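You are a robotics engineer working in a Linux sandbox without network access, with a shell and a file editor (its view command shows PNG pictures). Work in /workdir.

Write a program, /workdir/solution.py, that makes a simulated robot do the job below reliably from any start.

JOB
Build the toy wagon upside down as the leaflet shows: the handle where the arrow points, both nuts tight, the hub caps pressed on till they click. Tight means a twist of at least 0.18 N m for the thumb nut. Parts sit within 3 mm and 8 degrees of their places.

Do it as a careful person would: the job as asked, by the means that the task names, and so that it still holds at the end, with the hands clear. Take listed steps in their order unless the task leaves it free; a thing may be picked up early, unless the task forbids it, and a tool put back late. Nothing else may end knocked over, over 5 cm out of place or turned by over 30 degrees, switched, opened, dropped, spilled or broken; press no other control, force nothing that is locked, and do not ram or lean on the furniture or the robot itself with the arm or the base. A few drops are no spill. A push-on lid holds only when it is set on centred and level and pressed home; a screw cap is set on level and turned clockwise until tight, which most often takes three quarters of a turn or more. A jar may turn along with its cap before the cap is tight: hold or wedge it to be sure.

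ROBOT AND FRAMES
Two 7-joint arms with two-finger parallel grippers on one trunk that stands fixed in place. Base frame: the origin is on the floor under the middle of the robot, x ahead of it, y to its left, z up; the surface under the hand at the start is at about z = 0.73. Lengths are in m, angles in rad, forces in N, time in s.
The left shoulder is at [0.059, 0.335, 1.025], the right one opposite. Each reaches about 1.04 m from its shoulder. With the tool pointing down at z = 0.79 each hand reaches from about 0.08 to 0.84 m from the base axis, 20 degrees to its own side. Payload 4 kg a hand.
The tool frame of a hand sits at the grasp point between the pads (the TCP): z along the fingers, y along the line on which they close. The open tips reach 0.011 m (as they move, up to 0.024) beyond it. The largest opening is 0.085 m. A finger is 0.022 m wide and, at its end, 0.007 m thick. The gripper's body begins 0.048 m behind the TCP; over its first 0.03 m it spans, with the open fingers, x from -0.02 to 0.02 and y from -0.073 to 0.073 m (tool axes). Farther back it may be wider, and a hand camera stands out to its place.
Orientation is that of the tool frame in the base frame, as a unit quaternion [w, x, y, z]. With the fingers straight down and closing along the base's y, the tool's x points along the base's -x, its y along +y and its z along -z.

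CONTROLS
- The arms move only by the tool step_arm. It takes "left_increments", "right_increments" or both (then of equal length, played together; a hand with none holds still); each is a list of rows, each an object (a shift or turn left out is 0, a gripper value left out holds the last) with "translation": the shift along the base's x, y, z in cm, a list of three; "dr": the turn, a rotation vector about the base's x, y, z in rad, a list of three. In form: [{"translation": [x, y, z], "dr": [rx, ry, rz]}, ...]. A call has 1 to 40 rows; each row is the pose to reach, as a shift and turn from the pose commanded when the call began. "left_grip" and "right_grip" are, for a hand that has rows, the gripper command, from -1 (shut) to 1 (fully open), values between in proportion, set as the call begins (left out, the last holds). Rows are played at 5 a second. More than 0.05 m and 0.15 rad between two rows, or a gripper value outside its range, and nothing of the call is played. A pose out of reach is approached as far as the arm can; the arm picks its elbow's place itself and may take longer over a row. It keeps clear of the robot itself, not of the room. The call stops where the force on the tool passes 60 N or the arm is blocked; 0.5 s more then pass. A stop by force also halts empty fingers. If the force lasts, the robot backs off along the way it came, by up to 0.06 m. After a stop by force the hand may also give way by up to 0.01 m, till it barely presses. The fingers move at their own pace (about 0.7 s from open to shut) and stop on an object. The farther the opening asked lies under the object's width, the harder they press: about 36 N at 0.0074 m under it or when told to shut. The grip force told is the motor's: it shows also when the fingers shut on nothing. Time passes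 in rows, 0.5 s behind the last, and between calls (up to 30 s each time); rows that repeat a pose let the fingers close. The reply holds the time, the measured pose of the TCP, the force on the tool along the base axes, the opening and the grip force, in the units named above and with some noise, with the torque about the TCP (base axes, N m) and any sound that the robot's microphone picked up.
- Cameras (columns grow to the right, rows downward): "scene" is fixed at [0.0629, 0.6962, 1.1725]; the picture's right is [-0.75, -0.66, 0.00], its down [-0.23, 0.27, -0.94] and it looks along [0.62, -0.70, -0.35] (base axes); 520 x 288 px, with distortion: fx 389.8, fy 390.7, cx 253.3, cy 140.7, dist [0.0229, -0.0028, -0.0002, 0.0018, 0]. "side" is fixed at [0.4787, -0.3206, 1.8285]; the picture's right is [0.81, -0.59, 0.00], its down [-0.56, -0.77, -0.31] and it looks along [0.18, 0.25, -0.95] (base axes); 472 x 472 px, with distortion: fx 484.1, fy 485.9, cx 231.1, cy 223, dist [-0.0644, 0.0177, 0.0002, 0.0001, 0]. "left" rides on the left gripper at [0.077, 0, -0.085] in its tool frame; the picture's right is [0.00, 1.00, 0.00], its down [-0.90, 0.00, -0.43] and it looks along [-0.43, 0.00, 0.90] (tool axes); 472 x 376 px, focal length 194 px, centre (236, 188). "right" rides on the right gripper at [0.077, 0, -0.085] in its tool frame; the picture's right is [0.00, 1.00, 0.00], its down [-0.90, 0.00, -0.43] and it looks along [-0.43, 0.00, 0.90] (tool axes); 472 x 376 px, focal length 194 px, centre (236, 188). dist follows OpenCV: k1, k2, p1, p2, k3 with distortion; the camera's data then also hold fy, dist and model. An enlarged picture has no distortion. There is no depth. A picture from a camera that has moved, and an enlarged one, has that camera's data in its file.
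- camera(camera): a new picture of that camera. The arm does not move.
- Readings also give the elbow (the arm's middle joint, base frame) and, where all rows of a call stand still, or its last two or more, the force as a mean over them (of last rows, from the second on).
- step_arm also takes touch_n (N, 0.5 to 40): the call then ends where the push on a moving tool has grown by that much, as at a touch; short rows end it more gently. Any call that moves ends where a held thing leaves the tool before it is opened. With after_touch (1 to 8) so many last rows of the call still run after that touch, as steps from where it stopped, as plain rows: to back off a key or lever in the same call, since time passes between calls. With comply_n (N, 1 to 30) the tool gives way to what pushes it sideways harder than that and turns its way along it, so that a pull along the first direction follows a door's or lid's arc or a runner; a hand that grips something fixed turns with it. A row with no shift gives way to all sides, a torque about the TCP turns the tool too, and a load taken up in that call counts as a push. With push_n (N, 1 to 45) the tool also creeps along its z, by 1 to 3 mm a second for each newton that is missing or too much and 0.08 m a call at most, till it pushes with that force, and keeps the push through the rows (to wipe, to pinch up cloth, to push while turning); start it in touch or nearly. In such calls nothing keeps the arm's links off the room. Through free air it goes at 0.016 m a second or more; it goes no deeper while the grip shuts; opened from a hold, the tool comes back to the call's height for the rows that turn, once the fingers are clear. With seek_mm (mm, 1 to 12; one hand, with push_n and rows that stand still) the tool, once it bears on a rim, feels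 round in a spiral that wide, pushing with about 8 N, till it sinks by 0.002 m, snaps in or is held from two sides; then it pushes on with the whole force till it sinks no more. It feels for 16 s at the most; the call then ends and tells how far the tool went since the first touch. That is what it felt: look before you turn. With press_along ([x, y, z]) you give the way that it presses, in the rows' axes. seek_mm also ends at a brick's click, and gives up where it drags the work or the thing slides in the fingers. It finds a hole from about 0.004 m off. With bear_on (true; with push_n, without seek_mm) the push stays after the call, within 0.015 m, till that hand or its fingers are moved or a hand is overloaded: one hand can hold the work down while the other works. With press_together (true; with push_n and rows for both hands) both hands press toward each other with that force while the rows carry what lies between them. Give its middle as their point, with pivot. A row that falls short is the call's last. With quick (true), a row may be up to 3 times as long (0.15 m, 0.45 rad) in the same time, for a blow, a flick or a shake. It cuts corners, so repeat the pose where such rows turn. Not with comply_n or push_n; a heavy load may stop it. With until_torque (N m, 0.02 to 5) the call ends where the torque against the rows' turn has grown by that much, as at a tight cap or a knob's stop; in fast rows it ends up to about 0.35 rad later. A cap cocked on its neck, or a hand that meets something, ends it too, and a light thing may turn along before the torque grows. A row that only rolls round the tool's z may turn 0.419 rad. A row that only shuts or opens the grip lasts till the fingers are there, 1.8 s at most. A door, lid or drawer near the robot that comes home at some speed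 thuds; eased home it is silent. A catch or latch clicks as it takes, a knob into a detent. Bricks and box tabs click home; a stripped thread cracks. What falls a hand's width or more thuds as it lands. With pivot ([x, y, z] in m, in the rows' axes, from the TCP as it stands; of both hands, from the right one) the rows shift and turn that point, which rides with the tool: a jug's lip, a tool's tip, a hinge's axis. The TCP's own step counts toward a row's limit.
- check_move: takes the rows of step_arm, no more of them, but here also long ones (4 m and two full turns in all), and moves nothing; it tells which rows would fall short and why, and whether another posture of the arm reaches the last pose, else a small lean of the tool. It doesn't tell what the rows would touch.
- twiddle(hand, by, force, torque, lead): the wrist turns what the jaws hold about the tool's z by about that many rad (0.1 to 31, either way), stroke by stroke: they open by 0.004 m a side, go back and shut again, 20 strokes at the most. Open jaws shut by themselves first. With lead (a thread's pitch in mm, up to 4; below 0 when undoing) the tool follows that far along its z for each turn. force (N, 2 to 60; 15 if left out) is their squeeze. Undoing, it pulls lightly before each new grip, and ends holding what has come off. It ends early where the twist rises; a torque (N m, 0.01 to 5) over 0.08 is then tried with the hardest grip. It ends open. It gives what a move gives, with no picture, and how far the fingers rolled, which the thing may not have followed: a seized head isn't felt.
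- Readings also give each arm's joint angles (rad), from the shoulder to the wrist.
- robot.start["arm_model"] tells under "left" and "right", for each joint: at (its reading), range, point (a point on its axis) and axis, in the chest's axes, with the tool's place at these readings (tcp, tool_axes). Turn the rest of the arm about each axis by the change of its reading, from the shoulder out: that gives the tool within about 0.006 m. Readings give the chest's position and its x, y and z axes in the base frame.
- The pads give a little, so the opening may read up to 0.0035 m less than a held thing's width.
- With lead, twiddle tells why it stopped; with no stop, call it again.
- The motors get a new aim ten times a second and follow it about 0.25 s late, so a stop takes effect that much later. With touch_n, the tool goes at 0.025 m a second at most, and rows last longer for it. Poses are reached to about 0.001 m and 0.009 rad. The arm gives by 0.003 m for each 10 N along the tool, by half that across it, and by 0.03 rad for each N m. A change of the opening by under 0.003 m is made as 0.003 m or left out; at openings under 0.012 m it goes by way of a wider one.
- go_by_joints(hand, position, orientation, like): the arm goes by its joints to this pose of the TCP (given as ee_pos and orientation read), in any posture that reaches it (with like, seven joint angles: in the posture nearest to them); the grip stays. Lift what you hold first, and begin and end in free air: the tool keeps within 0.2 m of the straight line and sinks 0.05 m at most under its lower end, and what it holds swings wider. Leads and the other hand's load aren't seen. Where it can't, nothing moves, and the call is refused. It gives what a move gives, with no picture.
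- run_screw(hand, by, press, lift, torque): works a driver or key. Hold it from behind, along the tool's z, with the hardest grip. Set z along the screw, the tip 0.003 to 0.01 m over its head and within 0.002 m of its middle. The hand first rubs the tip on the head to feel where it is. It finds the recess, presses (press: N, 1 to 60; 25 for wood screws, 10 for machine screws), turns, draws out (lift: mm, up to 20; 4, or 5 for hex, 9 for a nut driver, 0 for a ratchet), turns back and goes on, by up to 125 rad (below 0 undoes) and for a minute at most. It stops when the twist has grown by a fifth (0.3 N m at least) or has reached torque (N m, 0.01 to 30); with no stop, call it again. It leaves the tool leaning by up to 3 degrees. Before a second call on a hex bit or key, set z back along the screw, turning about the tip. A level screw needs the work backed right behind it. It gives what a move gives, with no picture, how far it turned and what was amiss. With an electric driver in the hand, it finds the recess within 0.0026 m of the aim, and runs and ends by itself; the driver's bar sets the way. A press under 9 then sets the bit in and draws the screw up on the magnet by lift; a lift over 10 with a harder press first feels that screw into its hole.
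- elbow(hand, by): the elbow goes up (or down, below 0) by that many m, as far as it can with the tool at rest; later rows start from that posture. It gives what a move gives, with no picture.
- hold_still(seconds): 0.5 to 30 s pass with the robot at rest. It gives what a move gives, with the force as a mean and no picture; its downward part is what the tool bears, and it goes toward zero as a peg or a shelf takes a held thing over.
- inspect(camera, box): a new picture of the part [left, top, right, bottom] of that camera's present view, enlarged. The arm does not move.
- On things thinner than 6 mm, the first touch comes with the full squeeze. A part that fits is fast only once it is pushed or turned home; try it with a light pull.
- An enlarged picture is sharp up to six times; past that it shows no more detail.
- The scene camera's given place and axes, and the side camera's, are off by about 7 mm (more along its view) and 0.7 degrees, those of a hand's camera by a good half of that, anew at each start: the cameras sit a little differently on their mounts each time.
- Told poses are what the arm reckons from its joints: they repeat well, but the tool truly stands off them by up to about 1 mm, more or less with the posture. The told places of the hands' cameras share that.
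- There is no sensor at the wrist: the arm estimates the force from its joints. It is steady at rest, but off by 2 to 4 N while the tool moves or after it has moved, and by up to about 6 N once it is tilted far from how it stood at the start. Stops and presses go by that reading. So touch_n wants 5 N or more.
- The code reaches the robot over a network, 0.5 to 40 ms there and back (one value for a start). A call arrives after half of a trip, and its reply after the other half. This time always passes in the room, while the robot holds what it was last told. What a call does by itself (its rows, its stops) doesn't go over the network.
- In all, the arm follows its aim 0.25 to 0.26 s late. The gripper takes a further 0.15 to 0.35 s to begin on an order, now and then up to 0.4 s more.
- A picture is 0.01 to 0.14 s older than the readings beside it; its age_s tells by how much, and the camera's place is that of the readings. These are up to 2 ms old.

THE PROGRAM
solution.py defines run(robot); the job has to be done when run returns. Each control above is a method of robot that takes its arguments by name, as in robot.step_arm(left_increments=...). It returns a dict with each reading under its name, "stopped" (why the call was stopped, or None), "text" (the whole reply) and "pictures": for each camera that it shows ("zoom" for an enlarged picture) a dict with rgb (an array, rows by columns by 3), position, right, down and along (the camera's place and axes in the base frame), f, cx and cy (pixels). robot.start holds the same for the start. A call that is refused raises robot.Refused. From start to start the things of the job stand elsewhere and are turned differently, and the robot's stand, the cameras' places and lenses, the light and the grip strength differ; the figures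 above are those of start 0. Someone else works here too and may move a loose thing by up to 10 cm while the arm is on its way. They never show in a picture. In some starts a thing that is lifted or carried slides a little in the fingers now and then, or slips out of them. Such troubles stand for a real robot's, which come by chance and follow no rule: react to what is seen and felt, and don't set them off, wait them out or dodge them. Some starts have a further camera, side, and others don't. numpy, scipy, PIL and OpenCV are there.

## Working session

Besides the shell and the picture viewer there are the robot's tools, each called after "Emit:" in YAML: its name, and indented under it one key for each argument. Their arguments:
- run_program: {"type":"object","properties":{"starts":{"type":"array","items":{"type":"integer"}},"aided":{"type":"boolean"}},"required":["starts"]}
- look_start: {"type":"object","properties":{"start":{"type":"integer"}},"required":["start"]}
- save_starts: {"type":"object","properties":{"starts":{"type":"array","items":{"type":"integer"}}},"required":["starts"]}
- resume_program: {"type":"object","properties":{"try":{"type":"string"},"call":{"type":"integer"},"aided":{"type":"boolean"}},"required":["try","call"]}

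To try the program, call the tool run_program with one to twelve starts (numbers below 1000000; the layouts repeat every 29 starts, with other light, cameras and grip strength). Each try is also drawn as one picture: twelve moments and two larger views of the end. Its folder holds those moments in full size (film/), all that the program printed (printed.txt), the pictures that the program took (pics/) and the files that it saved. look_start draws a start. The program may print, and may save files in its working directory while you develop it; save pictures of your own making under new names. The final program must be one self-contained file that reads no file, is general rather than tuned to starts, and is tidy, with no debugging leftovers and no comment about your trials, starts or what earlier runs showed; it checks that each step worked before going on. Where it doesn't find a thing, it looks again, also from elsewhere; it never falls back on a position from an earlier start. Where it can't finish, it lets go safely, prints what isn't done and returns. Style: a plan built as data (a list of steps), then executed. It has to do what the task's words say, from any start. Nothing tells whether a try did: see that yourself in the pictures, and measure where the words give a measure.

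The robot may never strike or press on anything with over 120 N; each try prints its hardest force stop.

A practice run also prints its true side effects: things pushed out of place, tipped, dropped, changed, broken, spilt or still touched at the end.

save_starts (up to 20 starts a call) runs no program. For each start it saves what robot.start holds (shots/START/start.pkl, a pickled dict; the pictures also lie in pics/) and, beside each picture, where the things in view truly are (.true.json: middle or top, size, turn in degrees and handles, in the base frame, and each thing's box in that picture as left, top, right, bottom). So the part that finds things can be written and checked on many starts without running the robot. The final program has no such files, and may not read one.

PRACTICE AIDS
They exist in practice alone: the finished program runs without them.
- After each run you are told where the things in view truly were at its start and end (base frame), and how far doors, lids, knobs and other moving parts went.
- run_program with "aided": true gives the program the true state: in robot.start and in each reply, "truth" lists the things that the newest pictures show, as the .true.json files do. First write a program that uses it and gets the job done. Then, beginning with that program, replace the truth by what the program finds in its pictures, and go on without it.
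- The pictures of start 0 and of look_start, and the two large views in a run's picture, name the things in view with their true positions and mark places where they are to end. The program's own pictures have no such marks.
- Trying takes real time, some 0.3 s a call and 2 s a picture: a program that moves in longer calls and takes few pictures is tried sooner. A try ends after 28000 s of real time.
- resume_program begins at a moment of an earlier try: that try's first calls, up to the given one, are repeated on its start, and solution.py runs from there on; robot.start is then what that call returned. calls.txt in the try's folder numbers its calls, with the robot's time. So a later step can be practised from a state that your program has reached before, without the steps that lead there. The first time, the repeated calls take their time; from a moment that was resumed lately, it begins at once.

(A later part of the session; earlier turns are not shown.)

Emit:
run_program:
  starts: [29,32,35,36,39,41,44,46]
  aided: true

```text
start 29: the program ran to its end; ended at 127 s after 101 calls; force stops 0; side effects: none; picture: runs/023_start29/film.png
truly, at the start (base frame, m): wagon bed middle [0.712, 0.03, 0.778], turned -98.0 degrees; axle beam middle [0.579, 0.273, 0.747], turned -93.0 degrees; wagon wheel middle [0.725, 0.305, 0.764], turned -176.0 degrees; wagon wheel middle [0.73, 0.239, 0.764], turned -176.0 degrees; thick washer middle [0.867, -0.223, 0.74], turned -106.0 degrees; axle beam middle [0.548, -0.301, 0.747], turned -125.0 degrees; wagon wheel middle [0.745, -0.219, 0.764], turned 2.0 degrees; wagon wheel middle [0.747, -0.285, 0.764], turned 2.0 degrees; thick washer middle [0.853, -0.271, 0.74], turned -106.0 degrees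; wagon handle middle [0.896, 0.155, 0.736], turned 7.0 degrees; hub cap middle [0.626, 0.137, 0.739], turned -115.0 degrees; hub cap middle [0.769, 0.148, 0.739], turned -78.0 degrees; thumb nut middle [0.567, -0.391, 0.737], turned -92.0 degrees; hub cap middle [0.568, -0.16, 0.739], turned -115.0 degrees; hub cap middle [0.635, -0.304, 0.739], turned -84.0 degrees; thumb nut middle [0.688, -0.372, 0.737], turned -127.0 degrees
truly, at the end (base frame, m): 
.kind is BED), ON_TABLE); arm.seen = f.pose.p
                                   ~~~~^^^^^^^^^^^^^^^^^^^^^^^^^^^^^^^^^^^^^^^^^^^^^^^^^^
StopIteration

start 32: the program ran to its end; ended at 112 s after 89 calls; force stops 0; side effects: none; picture: runs/023_start32/film.png
truly, at the start (base frame, m): wagon bed middle [0.675, -0.025, 0.778], turned -78.0 degrees; axle beam middle [0.522, 0.243, 0.747], turned -98.0 degrees; wagon wheel middle [0.706, 0.256, 0.764], turned -161.0 degrees; wagon wheel middle [0.727, 0.193, 0.764], turned -161.0 degrees; thick washer middle [0.846, -0.208, 0.74], turned -101.0 degrees; axle beam middle [0.546, -0.293, 0.747], turned -86.0 degrees; wagon wheel middle [0.74, -0.181, 0.764], turned -3.0 degrees; wagon wheel middle [0.737, -0.247, 0.764], turned -3.0 degrees; thick washer middle [0.836, -0.257, 0.74], turned -101.0 degrees; wagon handle middle [0.824, 0.281, 0.736], turned -3.0 degrees; hub cap middle [0.594, 0.089, 0.739], turned -52.0 degrees; hub cap middle [0.573, 0.232, 0.739], turned -64.0 degrees; thumb nut middle [0.596, -0.382, 0.737], turned -113.0 degrees; hub cap middle [0.623, -0.206, 0.739], turned -72.0 degrees; hub cap middle [0.564, -0.16, 0.739], turned -120.0 degrees; thumb nut middle [0.808, -0.327, 0.737], turned -72.0 degrees
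truly, at the end (base frame, m): 
.kind is BED), ON_TABLE); arm.seen = f.pose.p
                                   ~~~~^^^^^^^^^^^^^^^^^^^^^^^^^^^^^^^^^^^^^^^^^^^^^^^^^^
StopIteration

start 35: the program ran to its end; ended at 227 s after 180 calls; force stops 0; side effects: none; picture: runs/023_start35/film.png
truly, at the start (base frame, m): wagon bed middle [0.647, -0.034, 0.778], turned -87.0 degrees; axle beam middle [0.53, 0.186, 0.747], turned -76.0 degrees; wagon wheel middle [0.707, 0.235, 0.764], turned 176.0 degrees; wagon wheel middle [0.703, 0.169, 0.764], turned 176.0 degrees; thick washer middle [0.822, -0.168, 0.74], turned -97.0 degrees; axle beam middle [0.553, -0.265, 0.747], turned -103.0 degrees; wagon wheel middle [0.724, -0.218, 0.764], turned 18.0 degrees; wagon wheel middle [0.745, -0.281, 0.764], turned 18.0 degrees; thick washer middle [0.816, -0.218, 0.74], turned -97.0 degrees; wagon handle middle [0.8, 0.16, 0.736], turned 4.0 degrees; hub cap middle [0.604, 0.089, 0.739], turned -85.0 degrees; hub cap middle [0.756, 0.306, 0.739], turned -78.0 degrees; thumb nut middle [0.608, -0.367, 0.737], turned -104.0 degrees; hub cap middle [0.682, -0.15, 0.739], turned -104.0 degrees; hub cap middle [0.523, -0.149, 0.739], turned -60.0 degrees; thumb nut middle [0.674, -0.401, 0.737], turned -58.0 degrees
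truly, at the end (base frame, m): wagon bed middle [0.647, -0.034, 0.778], turned -87.0 degrees; axle beam middle [0.526, 0.186, 0.747], turned -74.0 degrees; wagon wheel middle [0.552, 0.305, 0.739], turned -103.0 degrees; wagon wheel middle [0.571, 0.185, 0.759], turned 170.0 degrees; thick washer middle [0.833, -0.159, 0.739], turned -98.0 degrees; axle beam middle [0.551, -0.264, 0.747], turned -92.0 degrees; wagon wheel middle [0.724, -0.218, 0.764], turned 18.0 degrees; wagon wheel middle [0.745, -0.281, 0.764], turned 18.0 degrees; thick washer middle [0.816, -0.218, 0.74], turned -97.0 degrees; wagon handle middle [0.8, 0.16, 0.736], turned 4.0 degrees; hub cap middle [0.603, 0.139, 0.741], turned 4.0 degrees; hub cap middle [0.756, 0.306, 0.739], turned -78.0 degrees; thumb nut middle [0.607, -0.365, 0.737], turned -84.0 degrees; hub cap middle [0.733, -0.165, 0.741], turned 50.0 degrees; hub cap middle [0.526, -0.144, 0.739], turned -59.0 degrees; thumb nut middle [0.577, -0.423, 0.737], turned -59.0 degrees

start 36: the program ran to its end; ended at 188 s after 137 calls; force stops 0; side effects: none; picture: runs/023_start36/film.png
truly, at the start (base frame, m): wagon bed middle [0.644, 0.032, 0.778], turned -115.0 degrees; axle beam middle [0.567, 0.226, 0.747], turned -114.0 degrees; wagon wheel middle [0.723, 0.249, 0.764], turned -167.0 degrees; wagon wheel middle [0.737, 0.185, 0.764], turned -167.0 degrees; thick washer middle [0.805, -0.158, 0.74], turned -81.0 degrees; axle beam middle [0.587, -0.175, 0.747], turned -89.0 degrees; wagon wheel middle [0.729, -0.129, 0.764], turned -16.0 degrees; wagon wheel middle [0.71, -0.193, 0.764], turned -16.0 degrees; thick washer middle [0.813, -0.207, 0.74], turned -81.0 degrees; wagon handle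 middle [0.848, 0.102, 0.736], turned 3.0 degrees; hub cap middle [0.634, 0.222, 0.739], turned -80.0 degrees; hub cap middle [0.634, 0.267, 0.739], turned -114.0 degrees; thumb nut middle [0.603, -0.323, 0.737], turned -92.0 degrees; hub cap middle [0.648, -0.12, 0.739], turned -83.0 degrees; hub cap middle [0.655, -0.283, 0.739], turned -93.0 degrees; thumb nut middle [0.706, -0.266, 0.737], turned -94.0 degrees
truly, at the end (base frame, m): 
.kind is BED), ON_TABLE); arm.seen = f.pose.p
                                   ~~~~^^^^^^^^^^^^^^^^^^^^^^^^^^^^^^^^^^^^^^^^^^^^^^^^^^
StopIteration

start 39: the program ran to its end; ended at 27 s after 16 calls; force stops 0; side effects: none; picture: runs/023_start39/film.png
truly, at the start (base frame, m): wagon bed middle [0.656, -0.04, 0.778], turned -107.0 degrees; axle beam middle [0.595, 0.303, 0.747], turned -82.0 degrees; wagon wheel middle [0.74, 0.319, 0.764], turned 173.0 degrees; wagon wheel middle [0.732, 0.254, 0.764], turned 173.0 degrees; thick washer middle [0.841, -0.182, 0.74], turned -62.0 degrees; axle beam middle [0.587, -0.254, 0.747], turned -85.0 degrees; wagon wheel middle [0.708, -0.203, 0.764], turned 4.0 degrees; wagon wheel middle [0.712, -0.268, 0.764], turned 4.0 degrees; thick washer middle [0.865, -0.226, 0.74], turned -62.0 degrees; wagon handle middle [0.869, 0.158, 0.736], turned 33.0 degrees; hub cap middle [0.635, 0.148, 0.739], turned -60.0 degrees; hub cap middle [0.644, 0.258, 0.739], turned -95.0 degrees; thumb nut middle [0.652, -0.37, 0.737], turned -98.0 degrees; hub cap middle [0.53, -0.167, 0.739], turned -66.0 degrees; hub cap middle [0.649, -0.252, 0.739], turned -70.0 degrees; thumb nut middle [0.792, -0.341, 0.737], turned -119.0 degrees
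truly, at the end (base frame, m): wagon bed middle [0.656, -0.04, 0.778], turned -107.0 degrees; axle beam middle [0.595, 0.303, 0.747], turned -82.0 degrees; wagon wheel middle [0.74, 0.319, 0.764], turned 173.0 degrees; wagon wheel middle [0.732, 0.254, 0.764], turned 173.0 degrees; thick washer middle [0.841, -0.182, 0.74], turned -62.0 degrees; axle beam middle [0.587, -0.254, 0.747], turned -85.0 degrees; wagon wheel middle [0.708, -0.203, 0.764], turned 4.0 degrees; wagon wheel middle [0.712, -0.268, 0.764], turned 4.0 degrees; thick washer middle [0.865, -0.226, 0.74], turned -62.0 degrees; wagon handle middle [0.869, 0.158, 0.736], turned 33.0 degrees; hub cap middle [0.635, 0.148, 0.739], turned -60.0 degrees; hub cap middle [0.644, 0.258, 0.739], turned -95.0 degrees; thumb nut middle [0.652, -0.37, 0.737], turned -98.0 degrees; hub cap middle [0.53, -0.167, 0.739], turned -66.0 degrees; hub cap middle [0.649, -0.252, 0.739], turned -70.0 degrees; thumb nut middle [0.792, -0.341, 0.737], turned -119.0 degrees
line 859, in calibrate
    raise Trouble('the bed moved while it was being looked at')
<run_path>.Trouble: the bed moved while it was being looked at

start 41: the program ran to its end; ended at 247 s after 194 calls; force stops 0; side effects: tw axle1 on the floor; picture: runs/023_start41/film.png
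truly, at the start (base frame, m): wagon bed middle [0.669, 0.021, 0.778], turned -117.0 degrees; axle beam middle [0.602, 0.284, 0.747], turned -86.0 degrees; wagon wheel middle [0.72, 0.325, 0.764], turned 176.0 degrees; wagon wheel middle [0.715, 0.259, 0.764], turned 176.0 degrees; thick washer middle [0.867, -0.177, 0.74], turned -107.0 degrees; axle beam middle [0.548, -0.273, 0.747], turned -98.0 degrees; wagon wheel middle [0.737, -0.225, 0.764], turned 8.0 degrees; wagon wheel middle [0.747, -0.29, 0.764], turned 8.0 degrees; thick washer middle [0.852, -0.224, 0.74], turned -107.0 degrees; wagon handle middle [0.847, 0.253, 0.736], turned 28.0 degrees; hub cap middle [0.697, 0.179, 0.739], turned -124.0 degrees; hub cap middle [0.539, 0.201, 0.739], turned -113.0 degrees; thumb nut middle [0.628, -0.361, 0.737], turned -104.0 degrees; hub cap middle [0.581, -0.158, 0.739], turned -125.0 degrees; hub cap middle [0.52, -0.172, 0.739], turned -106.0 degrees; thumb nut middle [0.682, -0.382, 0.737], turned -57.0 degrees
truly, at the end (base frame, m): wagon bed middle [0.669, 0.021, 0.778], turned -117.0 degrees; axle beam middle [0.566, 0.261, 0.742], turned -40.0 degrees; wagon wheel middle [0.72, 0.325, 0.764], turned 176.0 degrees; wagon wheel middle [0.652, 0.258, 0.759], turned 4.0 degrees; thick washer middle [0.897, -0.189, 0.732], turned -108.0 degrees; axle beam middle [0.267, -0.083, 0.012], turned 94.0 degrees; wagon wheel middle [0.737, -0.216, 0.764], turned 7.0 degrees; wagon wheel middle [0.747, -0.29, 0.764], turned 8.0 degrees; thick washer middle [0.852, -0.224, 0.74], turned -107.0 degrees; wagon handle middle [0.847, 0.253, 0.736], turned 28.0 degrees; hub cap middle [0.7, 0.187, 0.741], turned 179.0 degrees; hub cap middle [0.539, 0.201,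 0.739], turned -113.0 degrees; thumb nut middle [0.628, -0.353, 0.737], turned -89.0 degrees; hub cap middle [0.546, -0.147, 0.741], turned 37.0 degrees; hub cap middle [0.543, -0.187, 0.741], turned -177.0 degrees; thumb nut middle [0.681, -0.377, 0.737], turned -75.0 degrees

start 44: the program ran to its end; ended at 250 s after 196 calls; force stops 0; side effects: none; picture: runs/023_start44/film.png
truly, at the start (base frame, m): wagon bed middle [0.713, -0.02, 0.778], turned -91.0 degrees; axle beam middle [0.558, 0.258, 0.747], turned -123.0 degrees; wagon wheel middle [0.733, 0.28, 0.764], turned 173.0 degrees; wagon wheel middle [0.726, 0.215, 0.764], turned 173.0 degrees; thick washer middle [0.832, -0.153, 0.74], turned -86.0 degrees; axle beam middle [0.575, -0.292, 0.747], turned -85.0 degrees; wagon wheel middle [0.739, -0.153, 0.764], turned -18.0 degrees; wagon wheel middle [0.719, -0.216, 0.764], turned -18.0 degrees; thick washer middle [0.835, -0.202, 0.74], turned -86.0 degrees; wagon handle middle [0.824, 0.215, 0.736], turned 0.0 degrees; hub cap middle [0.603, 0.146, 0.739], turned -52.0 degrees; hub cap middle [0.654, 0.292, 0.739], turned -101.0 degrees; thumb nut middle [0.737, -0.281, 0.737], turned -92.0 degrees; hub cap middle [0.559, -0.073, 0.739], turned -63.0 degrees; hub cap middle [0.631, -0.176, 0.739], turned -65.0 degrees; thumb nut middle [0.711, -0.359, 0.737], turned -85.0 degrees
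truly, at the end (base frame, m): wagon bed middle [0.713, -0.02, 0.778], turned -91.0 degrees; axle beam middle [0.564, 0.245, 0.747], turned -134.0 degrees; wagon wheel middle [0.733, 0.28, 0.764], turned 173.0 degrees; wagon wheel middle [0.726, 0.215, 0.764], turned 173.0 degrees; thick washer middle [0.831, -0.153, 0.74], turned -86.0 degrees; axle beam middle [0.577, -0.286, 0.747], turned -86.0 degrees; wagon wheel middle [0.739, -0.153, 0.764], turned -18.0 degrees; wagon wheel middle [0.722, -0.21, 0.764], turned -18.0 degrees; thick washer middle [0.86, -0.193, 0.734], turned -86.0 degrees; wagon handle middle [0.824, 0.215, 0.736], turned 0.0 degrees; hub cap middle [0.595, 0.145, 0.741], turned -119.0 degrees; hub cap middle [0.654, 0.292, 0.739], turned -101.0 degrees; thumb nut middle [0.737, -0.278, 0.737], turned -106.0 degrees; hub cap middle [0.552, -0.085, 0.741], turned -76.0 degrees; hub cap middle [0.598, -0.113, 0.741], turned 29.0 degrees; thumb nut middle [0.712, -0.35, 0.737], turned -91.0 degrees

start 46: the program ran to its end; ended at 112 s after 89 calls; force stops 0; side effects: none; picture: runs/023_start46/film.png
truly, at the start (base frame, m): wagon bed middle [0.654, 0.01, 0.778], turned -69.0 degrees; axle beam middle [0.604, 0.203, 0.747], turned -91.0 degrees; wagon wheel middle [0.736, 0.229, 0.764], turned 175.0 degrees; wagon wheel middle [0.73, 0.164, 0.764], turned 175.0 degrees; thick washer middle [0.823, -0.119, 0.74], turned -79.0 degrees; axle beam middle [0.557, -0.24, 0.747], turned -68.0 degrees; wagon wheel middle [0.724, -0.176, 0.764], turned 15.0 degrees; wagon wheel middle [0.741, -0.24, 0.764], turned 15.0 degrees; thick washer middle [0.833, -0.168, 0.74], turned -79.0 degrees; wagon handle middle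 [0.839, 0.265, 0.736], turned 12.0 degrees; hub cap middle [0.564, 0.166, 0.739], turned -92.0 degrees; hub cap middle [0.551, 0.218, 0.739], turned -66.0 degrees; thumb nut middle [0.596, -0.361, 0.737], turned -63.0 degrees; hub cap middle [0.66, -0.19, 0.739], turned -70.0 degrees; hub cap middle [0.649, -0.287, 0.739], turned -94.0 degrees; thumb nut middle [0.673, -0.35, 0.737], turned -61.0 degrees
truly, at the end (base frame, m): 
.kind is BED), ON_TABLE); arm.seen = f.pose.p
                                   ~~~~^^^^^^^^^^^^^^^^^^^^^^^^^^^^^^^^^^^^^^^^^^^^^^^^^^
StopIteration
```

```bash
cd /workdir && grep -h 'DROP\|TROUBLE' runs/023_*/out.txt | sort | cut -c1-120; for s in 29 32 46; do echo == $s; grep -v '^  File\|^    ' runs/023_start$s/out.txt | tail -10 | head -7 | cut -c1-220; done; echo; grep -v '^  File\|^    ' runs/023_start39/out.txt | cut -c1-170 | sed -n 5,22p
```

```text
DROP beam h 48 moved [-2.  1.  2.] tilt 0
DROP beam h 66 moved [ 53. 556.   2.] tilt 0
DROP beam h 71 moved [  6. -13.   2.] tilt 0
DROP beam h 79 moved [-35. -22.  -3.] tilt 90
DROP beam h 79 moved [2. 6. 2.] tilt 0
DROP cap h 36 moved [11.  4.  0.] tilt 0
DROP cap h 38 moved [ 51. -15.   2.] tilt 89
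DROP cap h 40 moved [3. 8. 2.] tilt 88
DROP cap h 41 moved [-8. -1.  2.] tilt 88
DROP cap h 51 moved [ 28. -20.   0.] tilt 0
DROP cap h 58 moved [ 8. -5.  0.] tilt 0
DROP cap h 72 moved [-1. 10.  2.] tilt 88
DROP cap h 72 moved [-19.   3.   2.] tilt 88
DROP cap h 72 moved [-35.  11.   2.] tilt 88
DROP cap h 73 moved [-1. 50.  2.] tilt 88
DROP cap h 77 moved [  0. -31.   0.] tilt 180
DROP cap h 78 moved [3. 5. 0.] tilt 0
DROP cap h 80 moved [  1. -10.   0.] tilt 0
DROP cap h 83 moved [ 0. 45.  0.] tilt 0
DROP cap h 84 moved [ 23. -18.   2.] tilt 88
DROP cap h 88 moved [ -7. -12.   2.] tilt 88
DROP cap h 92 moved [14. 15.  2.] tilt 88
DROP cap h 93 moved [-33.  63.   2.] tilt 88
DROP cap h 94 moved [ -6. -21.   0.] tilt 180
DROP nut h 50 moved [ 0.   8.  -0.5] tilt 0
DROP nut h 63 moved [ 0.   3.  -0.5] tilt 0
DROP nut h 67 moved [ 1.   9.  -0.5] tilt 0
DROP nut h 72 moved [ 2.   9.  -0.5] tilt 0
DROP nut h 74 moved [-1.   5.  -0.5] tilt 0
DROP nut h 88 moved [-1.   2.  -0.5] tilt 0
DROP nut h 91 moved [-1.   2.  -0.5] tilt 0
DROP washer h 50 moved [2. 8. 0.] tilt 0
DROP washer h 67 moved [11.  9. -1.] tilt 21
DROP washer h 94 moved [ 30. -12.  -8.] tilt 0
DROP washer h 97 moved [25.  9. -6.] tilt 170
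DROP wheel h 35 moved [1. 1. 0.] tilt 90
DROP wheel h 46 moved [ 4. 66.  0.] tilt 90
DROP wheel h 58 moved [2. 5. 0.] tilt 90
DROP wheel h 64 moved [0. 9. 0.] tilt 90
DROP wheel h 76 moved [-136.  -49.   -5.] tilt 90
DROP wheel h 97 moved [ 4. 65.  0.] tilt 90
TROUBLE calibrate the bed moved while it was being looked at
TROUBLE pick the fingers did not close on the nut
== 29
  #96 121s pick 6 r [ 565.6 -391.1  759.4] F [-0.4  0.5  1.5]  sw 0.3 q 0.4 0.7 -0.0 w 27.1/36 {'right_grip': np.float64(-1.0)}   
  #97 122s pick 4 r [ 566.3 -391.3  778.9] F [-0.5 -1.2 -0.7]  sw 0.3 q 0.4 0.8 -0.0 w 27.1/36    
  #98 123s experiment 3 r [ 565.6 -391.4  801.6] F [-0.6  1.   0.2]  sw 0.3 q 0.4 0.8 -0.0 w 27.1/35    
  #99 125s experiment 5 r [ 565.8 -368.6  846.7] F [-0.9 -0.5  0.5]  sw 0.3 q 0.3 0.9 -0.0 w 42.5/0 {'right_grip': np.float64(-0.01)}   
  #100 127s travel 7 r [ 549.8 -299.7 1040.1] F [-0.7  2.  -0.3]  sw 0.1 q 0.2 0.7 -0.3 w 42.5/0    
survey  [#100 cpu 4 real 98]
Traceback (most recent call last):
== 32
  #84 106s pick 6 r [ 621.9 -206.8  755.5] F [-0.9  0.5 -0.8]  sw 0.2 q 0.3 0.9 0.1 w 21.6/35 {'right_grip': np.float64(-1.0)}   
  #85 107s pick 4 r [ 621.8 -206.7  775.4] F [ 0.2 -0.3 -2. ]  sw 0.2 q 0.3 0.9 0.1 w 21.6/35    
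  #86 108s experiment 2 r [ 621.8 -206.5  776.8] F [ 0.1  0.3 -0.8]  sw 0.2 q 0.3 0.9 0.1 w 21.6/35    
  #87 110s experiment 5 r [ 621.3 -184.1  821.9] F [-1.  -0.6  0. ]  sw 0.2 q 0.2 1.0 0.1 w 36.4/0 {'right_grip': np.float64(-0.14)}   
  #88 112s travel 8 r [ 549.9 -300.5 1039.9] F [ 0.3  1.8 -0.8]  sw 0.0 q 0.1 0.7 -0.2 w 36.4/0    
survey  [#88 cpu 4 real 86]
Traceback (most recent call last):
== 46
  #84 106s pick 6 r [ 660.3 -188.6  755.8] F [-0.1 -0.1 -0.4]  sw 0.4 q 0.5 1.0 -0.2 w 22.1/29 {'right_grip': np.float64(-1.0)}   
  #85 107s pick 4 r [ 660.7 -189.2  776.5] F [ 0.3 -0.1 -0.7]  sw 0.4 q 0.5 1.1 -0.2 w 22.1/28    
  #86 109s experiment 5 r [ 660.5 -189.1  837.2] F [ 0.4  0.2 -1. ]  sw 0.4 q 0.4 1.2 -0.1 w 22.1/29    
  #87 110s experiment 5 r [ 660.3 -166.6  881.8] F [-0.9 -1.3 -0.1]  sw 0.4 q 0.4 1.3 -0.1 w 36.7/0 {'right_grip': np.float64(-0.13)}   
  #88 112s travel 7 r [ 549.7 -300.  1039.7] F [-1.4  0.1 -1. ]  sw 0.1 q 0.2 0.7 -0.3 w 36.7/0    
survey  [#88 cpu 5 real 86]
Traceback (most recent call last):

  truth on wagon [] bed [656. -40. 730.] -17
calibrate  [#4 cpu 0 real 7]
  #5 16s travel 10 l [546.8  13.4 841.4] F [-0.3  0.4  0.6]  sw -0.2 q 0.1 0.7 -1.1 w 85.3/0    
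  fit0 calibrate bed_edges sup 1.00 n 112 at [653.2 -39.7 725.9] d [-2.8  0.3 -4.1] dr [-0.5 -0.1 -0.3]
  #7 17s travel 4 l [642.7  47.8 838.4] F [0.7 1.2 0.7]  sw -0.1 q -0.1 1.2 -0.8 w 85.3/0    
  fit1 calibrate bed_edges sup 0.89 n 93 at [652.2 -39.3 725.6] d [-3.8  0.7 -4.4] dr [-0.1 -0.1 -0.3]
  #9 20s travel 12 l [591.1 -97.9 841.4] F [ 1.8 -0.2  0. ]  sw 0.2 q 0.1 0.7 0.0 w 85.3/0    
  fit2 calibrate bed_edges sup 1.00 n 79 at [657.3 -39.2 722.8] d [ 1.3  0.8 -7.2] dr [-0.2  0.3 -0.3]
  #11 23s travel 9 l [568.6  66.1 804.1] F [ 0.5 -0.7 -1.2]  sw 0.9 q 0.3 0.6 1.2 w 85.3/0    
  fit3 calibrate bed_edges sup 1.00 n 112 at [657.8 -45.2 726.5] d [ 1.8 -5.2 -3.5] dr [-0.1  0.1 -0.5]
  #13 25s travel 11 l [640.4  63.4 863.4] F [-1.5  0.4  1.2]  sw 0.7 q 0.7 1.4 1.6 w 85.3/0    
  fit4 calibrate bed_edges sup 1.00 n 112 at [658.3 -42.7 724.8] d [ 2.3 -2.7 -5.2] dr [ 0.3  0.  -0.1]
  #15 27s travel 5 l [635.8 -57.8 855.8] F [ 0.1 -0.1  0.5]  sw 0.7 q 0.7 1.5 1.6 w 85.3/0    
  fit5 calibrate bed_edges sup 1.00 n 112 at [658.6 -42.6 725.4] d [ 2.6 -2.6 -4.6] dr [ 0.2  0.3 -0.1]
TROUBLE calibrate the bed moved while it was being looked at
Traceback (most recent call last):
<run_path>.Trouble: the bed moved while it was being looked at
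```

View /workdir/runs/023_start32/film.png

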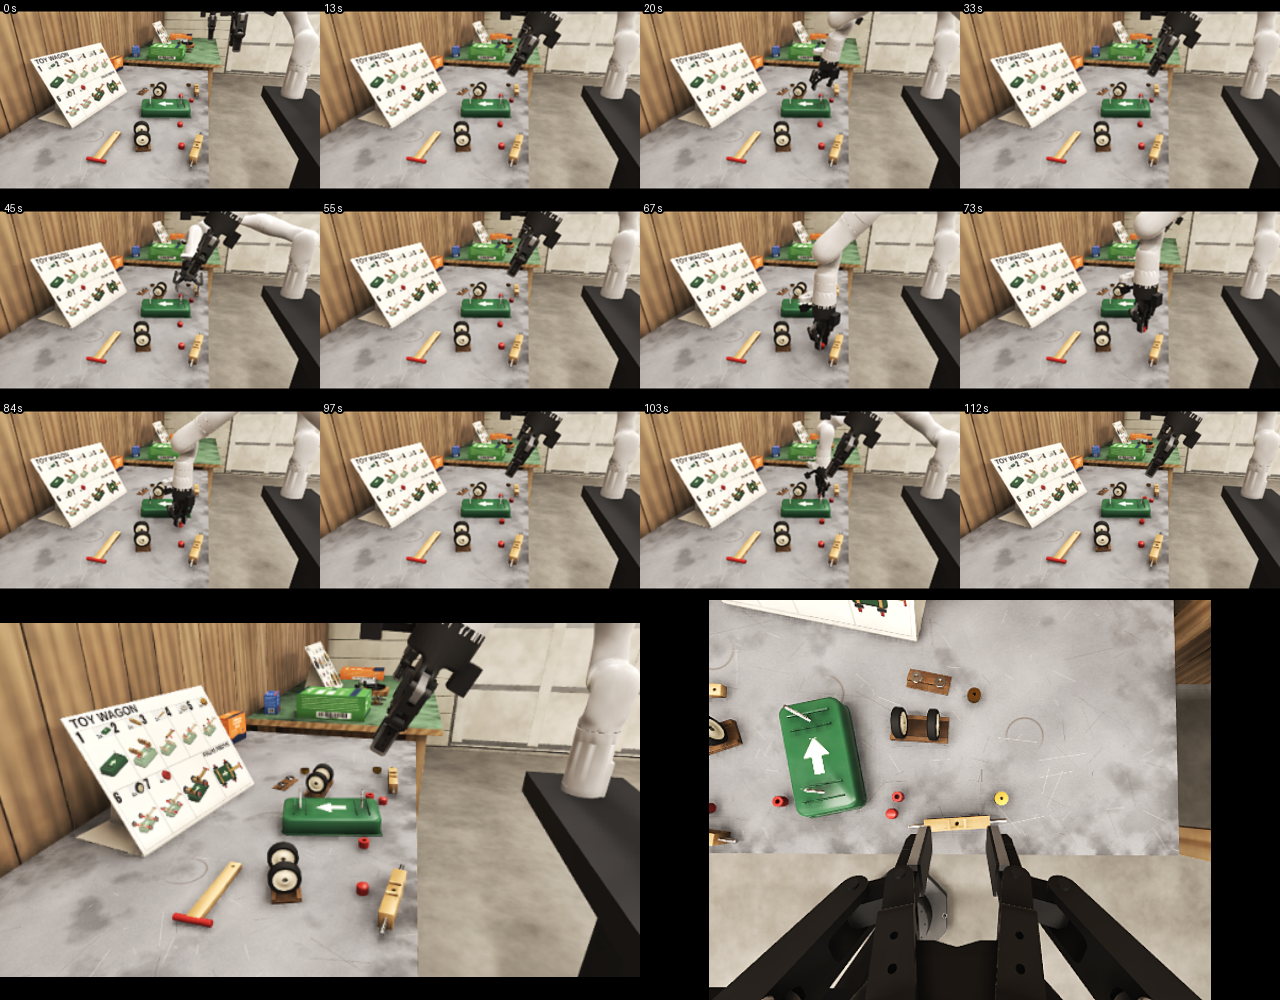

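```bash
cd /workdir && ls -la . dev && wc -l dev/*.py && cat dev/10_math.py dev/20_vision.py
```

```text
.:
total 160
drwxr-xr-x  7 agent agent  4096 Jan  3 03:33 .
drwxr-xr-x 22 root  root   4096 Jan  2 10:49 ..
-rw-r--r--  1 agent agent   837 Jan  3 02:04 build.py
drwxr-xr-x  2 agent agent  4096 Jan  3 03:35 dev
-rw-r--r--  1 agent agent   582 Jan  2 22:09 ed.py
-rw-r--r--  1 agent agent  1582 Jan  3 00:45 fv.py
-rw-r--r--  1 agent agent   785 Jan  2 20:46 lay.py
-rw-r--r--  1 agent agent  1030 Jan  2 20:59 lg.py
-rw-r--r--  1 agent agent  2343 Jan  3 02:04 mock.py
-rw-r--r--  1 agent agent   655 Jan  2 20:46 mont.py
drwxr-xr-x  2 agent agent  4096 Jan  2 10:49 pics
-rw-r--r--  1 agent agent  1065 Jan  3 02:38 plan.py
-rw-r--r--  1 agent agent   682 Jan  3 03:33 refit.py
drwxr-xr-x 40 agent agent  4096 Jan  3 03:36 runs
-rwxr-xr-x  1 agent agent   295 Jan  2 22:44 sh2.sh
drwxr-xr-x 22 agent agent  4096 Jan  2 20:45 shots
-rwxr-xr-x  1 agent agent   251 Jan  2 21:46 show.sh
-rw-r--r--  1 agent agent 87002 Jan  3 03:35 solution.py
drwxr-xr-x  3 agent agent  4096 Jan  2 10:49 start0

dev:
total 140
drwxr-xr-x 2 agent agent  4096 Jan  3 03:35 .
drwxr-xr-x 7 agent agent  4096 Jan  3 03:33 ..
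-rw-r--r-- 1 agent agent  2495 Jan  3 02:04 10_math.py
-rw-r--r-- 1 agent agent 12331 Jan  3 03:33 20_vision.py
-rw-r--r-- 1 agent agent  7822 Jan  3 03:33 30_parts.py
-rw-r--r-- 1 agent agent  9388 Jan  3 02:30 40_arm.py
-rw-r--r-- 1 agent agent  7301 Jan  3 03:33 50_cell.py
-rw-r--r-- 1 agent agent  9073 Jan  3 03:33 60_survey.py
-rw-r--r-- 1 agent agent  7019 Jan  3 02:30 70_planner.py
-rw-r--r-- 1 agent agent 16007 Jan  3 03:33 80_skills.py
-rw-r--r-- 1 agent agent  2993 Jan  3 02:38 90_run.py
-rw-r--r-- 1 agent agent  2248 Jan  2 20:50 base0.py
-rw-r--r-- 1 agent agent  3618 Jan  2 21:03 base1.py
-rw-r--r-- 1 agent agent  1528 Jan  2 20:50 e1.py
-rw-r--r-- 1 agent agent  2209 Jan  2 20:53 e2.py
-rw-r--r-- 1 agent agent  1670 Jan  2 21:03 e3.py
-rw-r--r-- 1 agent agent 10392 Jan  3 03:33 harness.py
-rw-r--r-- 1 agent agent  1086 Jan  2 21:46 x1.py
-rw-r--r-- 1 agent agent  1458 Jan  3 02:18 x2.py
-rw-r--r-- 1 agent agent  2132 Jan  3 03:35 x3.py
   100 dev/10_math.py
   254 dev/20_vision.py
   164 dev/30_parts.py
   189 dev/40_arm.py
   153 dev/50_cell.py
   157 dev/60_survey.py
   129 dev/70_planner.py
   364 dev/80_skills.py
    87 dev/90_run.py
    39 dev/base0.py
    61 dev/base1.py
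    28 dev/e1.py
    40 dev/e2.py
    26 dev/e3.py
   135 dev/harness.py
    18 dev/x1.py
    16 dev/x2.py
    30 dev/x3.py
  1990 total
"""Builds the toy wagon upside down, in the leaflet's order, with both arms.

Everything is found with the two hand cameras: colour patches say roughly where a
part is, and its edges, fitted to the enlarged picture, say exactly where.
"""
from collections import namedtuple
from contextlib import suppress
from itertools import product

import cv2
import numpy as np
from scipy.ndimage import gaussian_filter1d, map_coordinates
from scipy.optimize import least_squares
from scipy.spatial.transform import Rotation

MM = 0.001
X, Y, Z = np.eye(3)


# ---------------------------------------------------------------- frames

def vec(*values):
    return np.array(values, float)


def norm(v):
    return float(np.linalg.norm(v))


def unit(v):
    return v / np.maximum(np.linalg.norm(v, axis=-1, keepdims=True), 1e-12)


def wrap(angle):
    return (angle + np.pi) % (2 * np.pi) - np.pi


def turn(rotvec):
    return Rotation.from_rotvec(rotvec).as_matrix()


def rotvec(matrix):
    return Rotation.from_matrix(matrix).as_rotvec()


def bearing(v):
    return float(np.arctan2(v[1], v[0]))


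def level(angle):
    return vec(np.cos(angle), np.sin(angle), 0)


def angle_between(a, b):
    return float(np.arccos(np.clip(unit(a) @ unit(b), -1, 1)))


def swing(a, b):
    """The smallest rotation, as a vector, that takes direction a to direction b."""
    return unit(np.cross(a, b)) * angle_between(a, b)


class Pose:
    """A place p and axes R (columns)."""

    def __init__(self, p=(0, 0, 0), R=np.eye(3)):
        self.p, self.R = np.array(p, float), np.array(R, float)

    def __mul__(self, other):
        return Pose(self.at(other.p), self.R @ other.R)

    def inverse(self):
        return Pose(-self.p @ self.R, self.R.T)

    def at(self, points):
        return np.asarray(points) @ self.R.T + self.p

    def local(self, points):
        return (np.asarray(points) - self.p) @ self.R

    def shifted(self, shift):
        return Pose(self.p + shift, self.R)

    def nudged(self, twist):
        """Shifted and turned along its own axes."""
        return self * Pose(twist[:3], turn(twist[3:6]))

    def turned(self, rotation, about):
        R = turn(rotation)
        return Pose(about + R @ (self.p - about), R @ self.R)

    x = property(lambda self: self.R[:, 0])
    y = property(lambda self: self.R[:, 1])
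    z = property(lambda self: self.R[:, 2])
    yaw = property(lambda self: bearing(self.R[:, 0]))


def upright(p, yaw=0.0):
    return Pose(p, turn(yaw * Z))


# ---------------------------------------------------------------- pictures and edge fitting

CHANNELS = {
    'light': vec(0.4, 0.35, 0.25),
    'green': vec(-0.6, 1.0, -0.4),
    'warm': vec(0.8, 0.2, -1.0),
    'red': vec(1.0, -1.0, 0.0),
}
GLARE = 0.5  # pixels by which bright areas may spread into dark ones


class View:
    """A picture, with the pose of its camera corrected by the camera's mount error."""

    def __init__(self, picture, mount=np.zeros(6), gain=np.ones(3)):
        self.rgb = picture['rgb'].astype(np.float32) * gain.astype(np.float32)
        self.f = picture['f']
        self.centre = vec(picture['cx'], picture['cy']) - 0.5
        self.size = vec(*self.rgb.shape[1::-1])
        axes = np.stack([picture['right'], picture['down'], picture['along']], axis=1)
        self.told = Pose(picture['position'], Rotation.from_matrix(axes).as_matrix())
        self.camera = self.told.nudged(mount)
        self.screens = []
        self.channels = {}

    def project(self, points, camera=None):
        q = (camera or self.camera).local(points)
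        return q[..., :2] / np.maximum(q[..., 2:], 1e-3) * self.f + self.centre

    def on_level(self, pixels, height):
        q = (np.asarray(pixels, float) - self.centre) / self.f
        rays = np.concatenate([q, np.ones_like(q[..., :1])], axis=-1) @ self.camera.R.T
        return self.camera.p + rays * (height - self.camera.p[2]) / np.minimum(rays[..., 2:], -1e-3)

    def scale(self, point):
        """Pixels per metre at a point."""
        return self.f / max(self.camera.local(point)[2], 0.02)

    def shows(self, points):
        """Which points lie in the picture and are not behind one of its screens (boxes)."""
        pixels = self.project(points)
        seen = np.all((pixels > 3) & (pixels < self.size - 4), axis=-1)
        seen &= self.camera.local(points)[..., 2] > 0.02
        for box in self.screens:
            seen &= ~box.hides(self.camera.p, points)
        return seen

    def covered(self, boxes):
        """A mask of the pixels that some boxes fill."""
        mask = np.zeros(self.rgb.shape[:2], np.uint8)
        for box in boxes:
            cv2.fillConvexPoly(mask, cv2.convexHull(np.clip(self.project(box.corners()), -9999, 9999).astype(np.int32)), 1)
        return mask > 0

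    def sample(self, channel, pixels):
        if channel not in self.channels:
            plane = self.rgb @ CHANNELS[channel].astype(np.float32)
            self.channels[channel] = cv2.GaussianBlur(plane, (0, 0), 0.8)
        return map_coordinates(self.channels[channel], [pixels[..., 1], pixels[..., 0]], order=1, mode='nearest')

    def contrast(self, edge, pixels, fall):
        """How well the picture agrees with an edge; fall gives the drop in values sampled across it."""
        if edge.channel:
            return edge.sign * fall(self.sample(edge.channel, pixels))
        return np.linalg.norm([fall(self.sample(channel, pixels)) for channel in ('light', 'green', 'warm')], axis=0)


class Box:
    """A solid block, given by a pose and its lower and upper bounds along that pose's axes."""

    def __init__(self, low, high, pose=Pose()):
        self.low, self.high, self.pose = np.minimum(low, high), np.maximum(low, high), pose

    def moved(self, pose):
        return Box(self.low, self.high, pose * self.pose)

    def grown(self, margin):
        return Box(self.low - margin, self.high + margin, self.pose)

    def corners(self):
        return self.pose.at(list(product(*zip(self.low, self.high))))

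    def distance(self, points):
        """Distance of points from the block, below zero inside it."""
        q = self.pose.local(points)
        d = np.maximum(self.low - q, q - self.high)
        return np.linalg.norm(np.maximum(d, 0), axis=-1) + np.minimum(d.max(axis=-1), 0)

    def surface(self, spacing):
        ticks = [np.linspace(a, b, int((b - a) / spacing) + 2) for a, b in zip(self.low, self.high)]
        grid = np.stack(np.meshgrid(*ticks), axis=-1).reshape(-1, 3)
        return self.pose.at(grid[np.any((grid == self.low) | (grid == self.high), axis=1)])

    def hides(self, eye, points):
        start = self.pose.local(eye)
        way = self.pose.local(points) - start
        way = np.where(np.abs(way) < 1e-9, 1e-9, way)
        a, b = (self.low - start) / way, (self.high - start) / way
        return np.maximum(np.minimum(a, b).max(axis=-1), 0) < np.minimum(np.maximum(a, b).min(axis=-1), 1)


# Points on an edge, its direction and its outward direction there, which of them face the camera,
# the colour channel that falls (sign 1) or rises (-1) outward (None for any), and how ragged it is.
Edge = namedtuple('Edge', 'points along out facing channel sign ragged', defaults=(0.0,))
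Match = namedtuple('Match', 'points pixels normals found glare slack')


class Fit(namedtuple('Fit', 'pose support count')):
    """A fitted pose, the share of its visible edge points that agree with the pictures, and their number."""
    merit = property(lambda self: self.count * (2 * self.support - 1))


def line(a, b, out, channel, sign=1, facing=True, count=14):
    a, b = np.asarray(a, float), np.asarray(b, float)
    points = a + np.outer(np.linspace(0.1, 0.9, count), b - a)
    same = np.ones((count, 1))
    return Edge(points, same * unit(b - a), same * out, np.full(count, facing), channel, sign)


def circle(radius, height, channel, sign=1, facing=lambda points, out: True, count=48):
    """A circle round the z axis."""
    angles = np.arange(count) * 2 * np.pi / count
    out = np.stack([np.cos(angles), np.sin(angles), 0 * angles], axis=1)
    points = out * radius + height * Z
    return Edge(points, np.cross(Z, out), out, np.full(count, True) & facing(points, out), channel, sign)


def block_outline(low, high, eye, channel, spacing=5 * MM):
    """The edges of a block that make its outline as seen from eye."""
    edges = []
    for k in range(3):
        i, j = (k + 1) % 3, (k + 2) % 3
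        for si, sj in product((-1, 1), repeat=2):
            a = np.array(low, float)
            a[i], a[j] = (high if si > 0 else low)[i], (high if sj > 0 else low)[j]
            b = a.copy()
            b[k] = high[k]
            front_i, front_j = si * (eye[i] - a[i]) > 0, sj * (eye[j] - a[j]) > 0
            out = si * np.eye(3)[i] + sj * np.eye(3)[j]
            count = int(np.clip((high[k] - low[k]) / spacing, 8, 26))
            edges.append(line(a, b, out, channel, facing=front_i != front_j, count=count))
    return edges


def drum_outline(radius, low, high, eye, channel, sign=1):
    """The outline of a cylinder along z as seen from eye."""
    edges = []
    for height, side in ((low, -1), (high, 1)):
        def outermost(points, out):
            front = np.sum(unit(eye - points) * out, axis=1)
            return front < 0 if side * (eye[2] - height) > 0 else front > 0
        rim = circle(radius, height, channel, sign, outermost)
        edges.append(rim._replace(out=rim.out + side * Z))
    apart = norm(eye[:2])
    for side in (-1, 1):
        out = level(bearing(eye) + side * np.arccos(min(radius / max(apart, 1e-9), 1)))
        edges.append(line(out * radius + low * Z, out * radius + high * Z, out, channel, sign,
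                          apart > 3 * radius, count=8))
    return edges


def ragged(edges, by):
    return [edge._replace(ragged=by) for edge in edges]


def placed(edges, pose):
    return [e._replace(points=pose.at(e.points), along=e.along @ pose.R.T, out=e.out @ pose.R.T) for e in edges]


def edge_pixels(view, pose, edge):
    """An edge's points in the picture, with their outward normals and whether they show."""
    points = pose.at(edge.points)
    pixels = view.project(points)
    along = view.project(pose.at(edge.points + 1e-4 * edge.along)) - pixels
    out = view.project(pose.at(edge.points + 1e-4 * edge.out)) - pixels
    normals = unit(along[:, ::-1] * (1, -1))
    normals *= np.sign(np.sum(normals * out, axis=1, keepdims=True))
    seen = edge.facing & (np.linalg.norm(along, axis=1) > 0.2e-4 * view.scale(pose.p))
    return pixels, normals, seen & view.shows(points) if seen.any() else seen


def match_edges(view, shape, pose, reach):
    """Searches across each edge of a shape, up to reach pixels, for the step in the picture."""
    parts = []
    for edge in shape(pose.local(view.camera.p)):
        slack = edge.ragged * view.scale(pose.p)
        steps = np.arange(-reach - slack - 2, reach + slack + 2.01, 0.5)
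        pixels, normals, seen = edge_pixels(view, pose, edge)
        pixels, normals = pixels[seen], normals[seen]
        fall = view.contrast(edge, pixels[:, None] + steps[:, None] * normals[:, None],
                             lambda values: -2 * gaussian_filter1d(values, 1.5, axis=1, order=1, mode='nearest'))
        before, here, after = fall[:, 2:-4], fall[:, 3:-3], fall[:, 4:-2]
        peaks = np.where((here >= before) & (here > after), here, 0)
        best = np.argmax(peaks * np.exp(-0.7 * (steps[3:-3] / (reach + slack)) ** 2), axis=1)
        a, b, c = (v[np.arange(len(best)), best] for v in (before, here, after))
        offset = steps[3:-3][best] + 0.25 * np.clip((a - c) / np.minimum(a - 2 * b + c, -1e-9), -1, 1)
        found = peaks[np.arange(len(best)), best] > 2.5
        glare = np.full(len(best), edge.sign if edge.channel == 'light' else 0)
        parts.append((edge.points[seen], pixels + offset[:, None] * normals, normals, found, glare, np.full(len(best), slack)))
    return Match(*(np.concatenate(column) for column in zip(*parts)))


def misfit(view, match, pose, glare, camera=None):
    """How many pixels each matched point lies off its edge, if bright areas spread by glare pixels;
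    on a ragged edge a pixel counts for less."""
    apart = view.project(pose.at(match.points), camera) - match.pixels
    return (np.sum(apart * match.normals, axis=1) + glare * match.glare) / (1 + match.slack / 1.3)


def slide_to_edges(view, shape, poses, reach):
    """Slides a shape across the picture from each of some poses; returns the pose where its edges agree best."""
    scale = view.scale(poses[0].p)
    ticks = np.linspace(-reach * scale, reach * scale, 2 * int(min(reach * scale / 1.5, 14)) + 3)
    shifts = np.stack(np.meshgrid(ticks, ticks), axis=-1).reshape(-1, 1, 2)
    gap = max(1.5, ticks[1] - ticks[0])
    best = (-np.inf, poses[0])
    for pose in poses:
        score = np.zeros(len(shifts))
        for edge in shape(pose.local(view.camera.p)):
            pixels, normals, seen = edge_pixels(view, pose, edge)
            at, across = pixels[seen][::2] + shifts, gap * normals[seen][::2]
            fall = view.contrast(edge, np.stack([at - across, at + across]), lambda values: values[0] - values[1])
            score += np.tanh(fall / 30).sum(axis=1)
        k = np.argmax(score)
        if score[k] > best[0]:
            best = (score[k], pose.shifted(view.camera.R[:, :2] @ shifts[k, 0] / scale))
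    return best[1]


def fit_shape(views, shape, prior, spread, reach=4 * MM):
    """The pose in which a shape's edges lie on the pictures' edges; spread holds how far prior may be off
    along and about its own axes."""
    spread = np.append(spread, GLARE)
    first = slide_to_edges(views[0], shape, [prior], reach) if reach else prior
    twist = np.concatenate([prior.local(first.p), rotvec(prior.R.T @ first.R), [0]])
    for pixels in (9, 5, 3, 2):
        matches = [match_edges(view, shape, prior.nudged(twist), pixels) for view in views]
        found = np.concatenate([match.found for match in matches])
        if found.sum() < 8:
            return Fit(prior, 0.0, len(found))

        def errors(twist):
            pose = prior.nudged(twist)
            return np.concatenate([misfit(view, match, pose, twist[6]) for view, match in zip(views, matches)])

        for _ in range(4):
            error = errors(twist)
            slope = np.stack([(errors(twist + 1e-6 * e) - error) / 1e-6 for e in np.eye(7)], axis=1)
            weight = 0.5 * found / (1 + (error / (0.25 * pixels)) ** 2)
            twist = twist - np.linalg.solve(slope.T @ (weight[:, None] * slope) + np.diag(spread ** -2),
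                                            slope.T @ (weight * error) + twist / spread ** 2)
    return Fit(prior.nudged(twist), float(np.mean(found & (np.abs(errors(twist)) < 1.3))), len(found))
```

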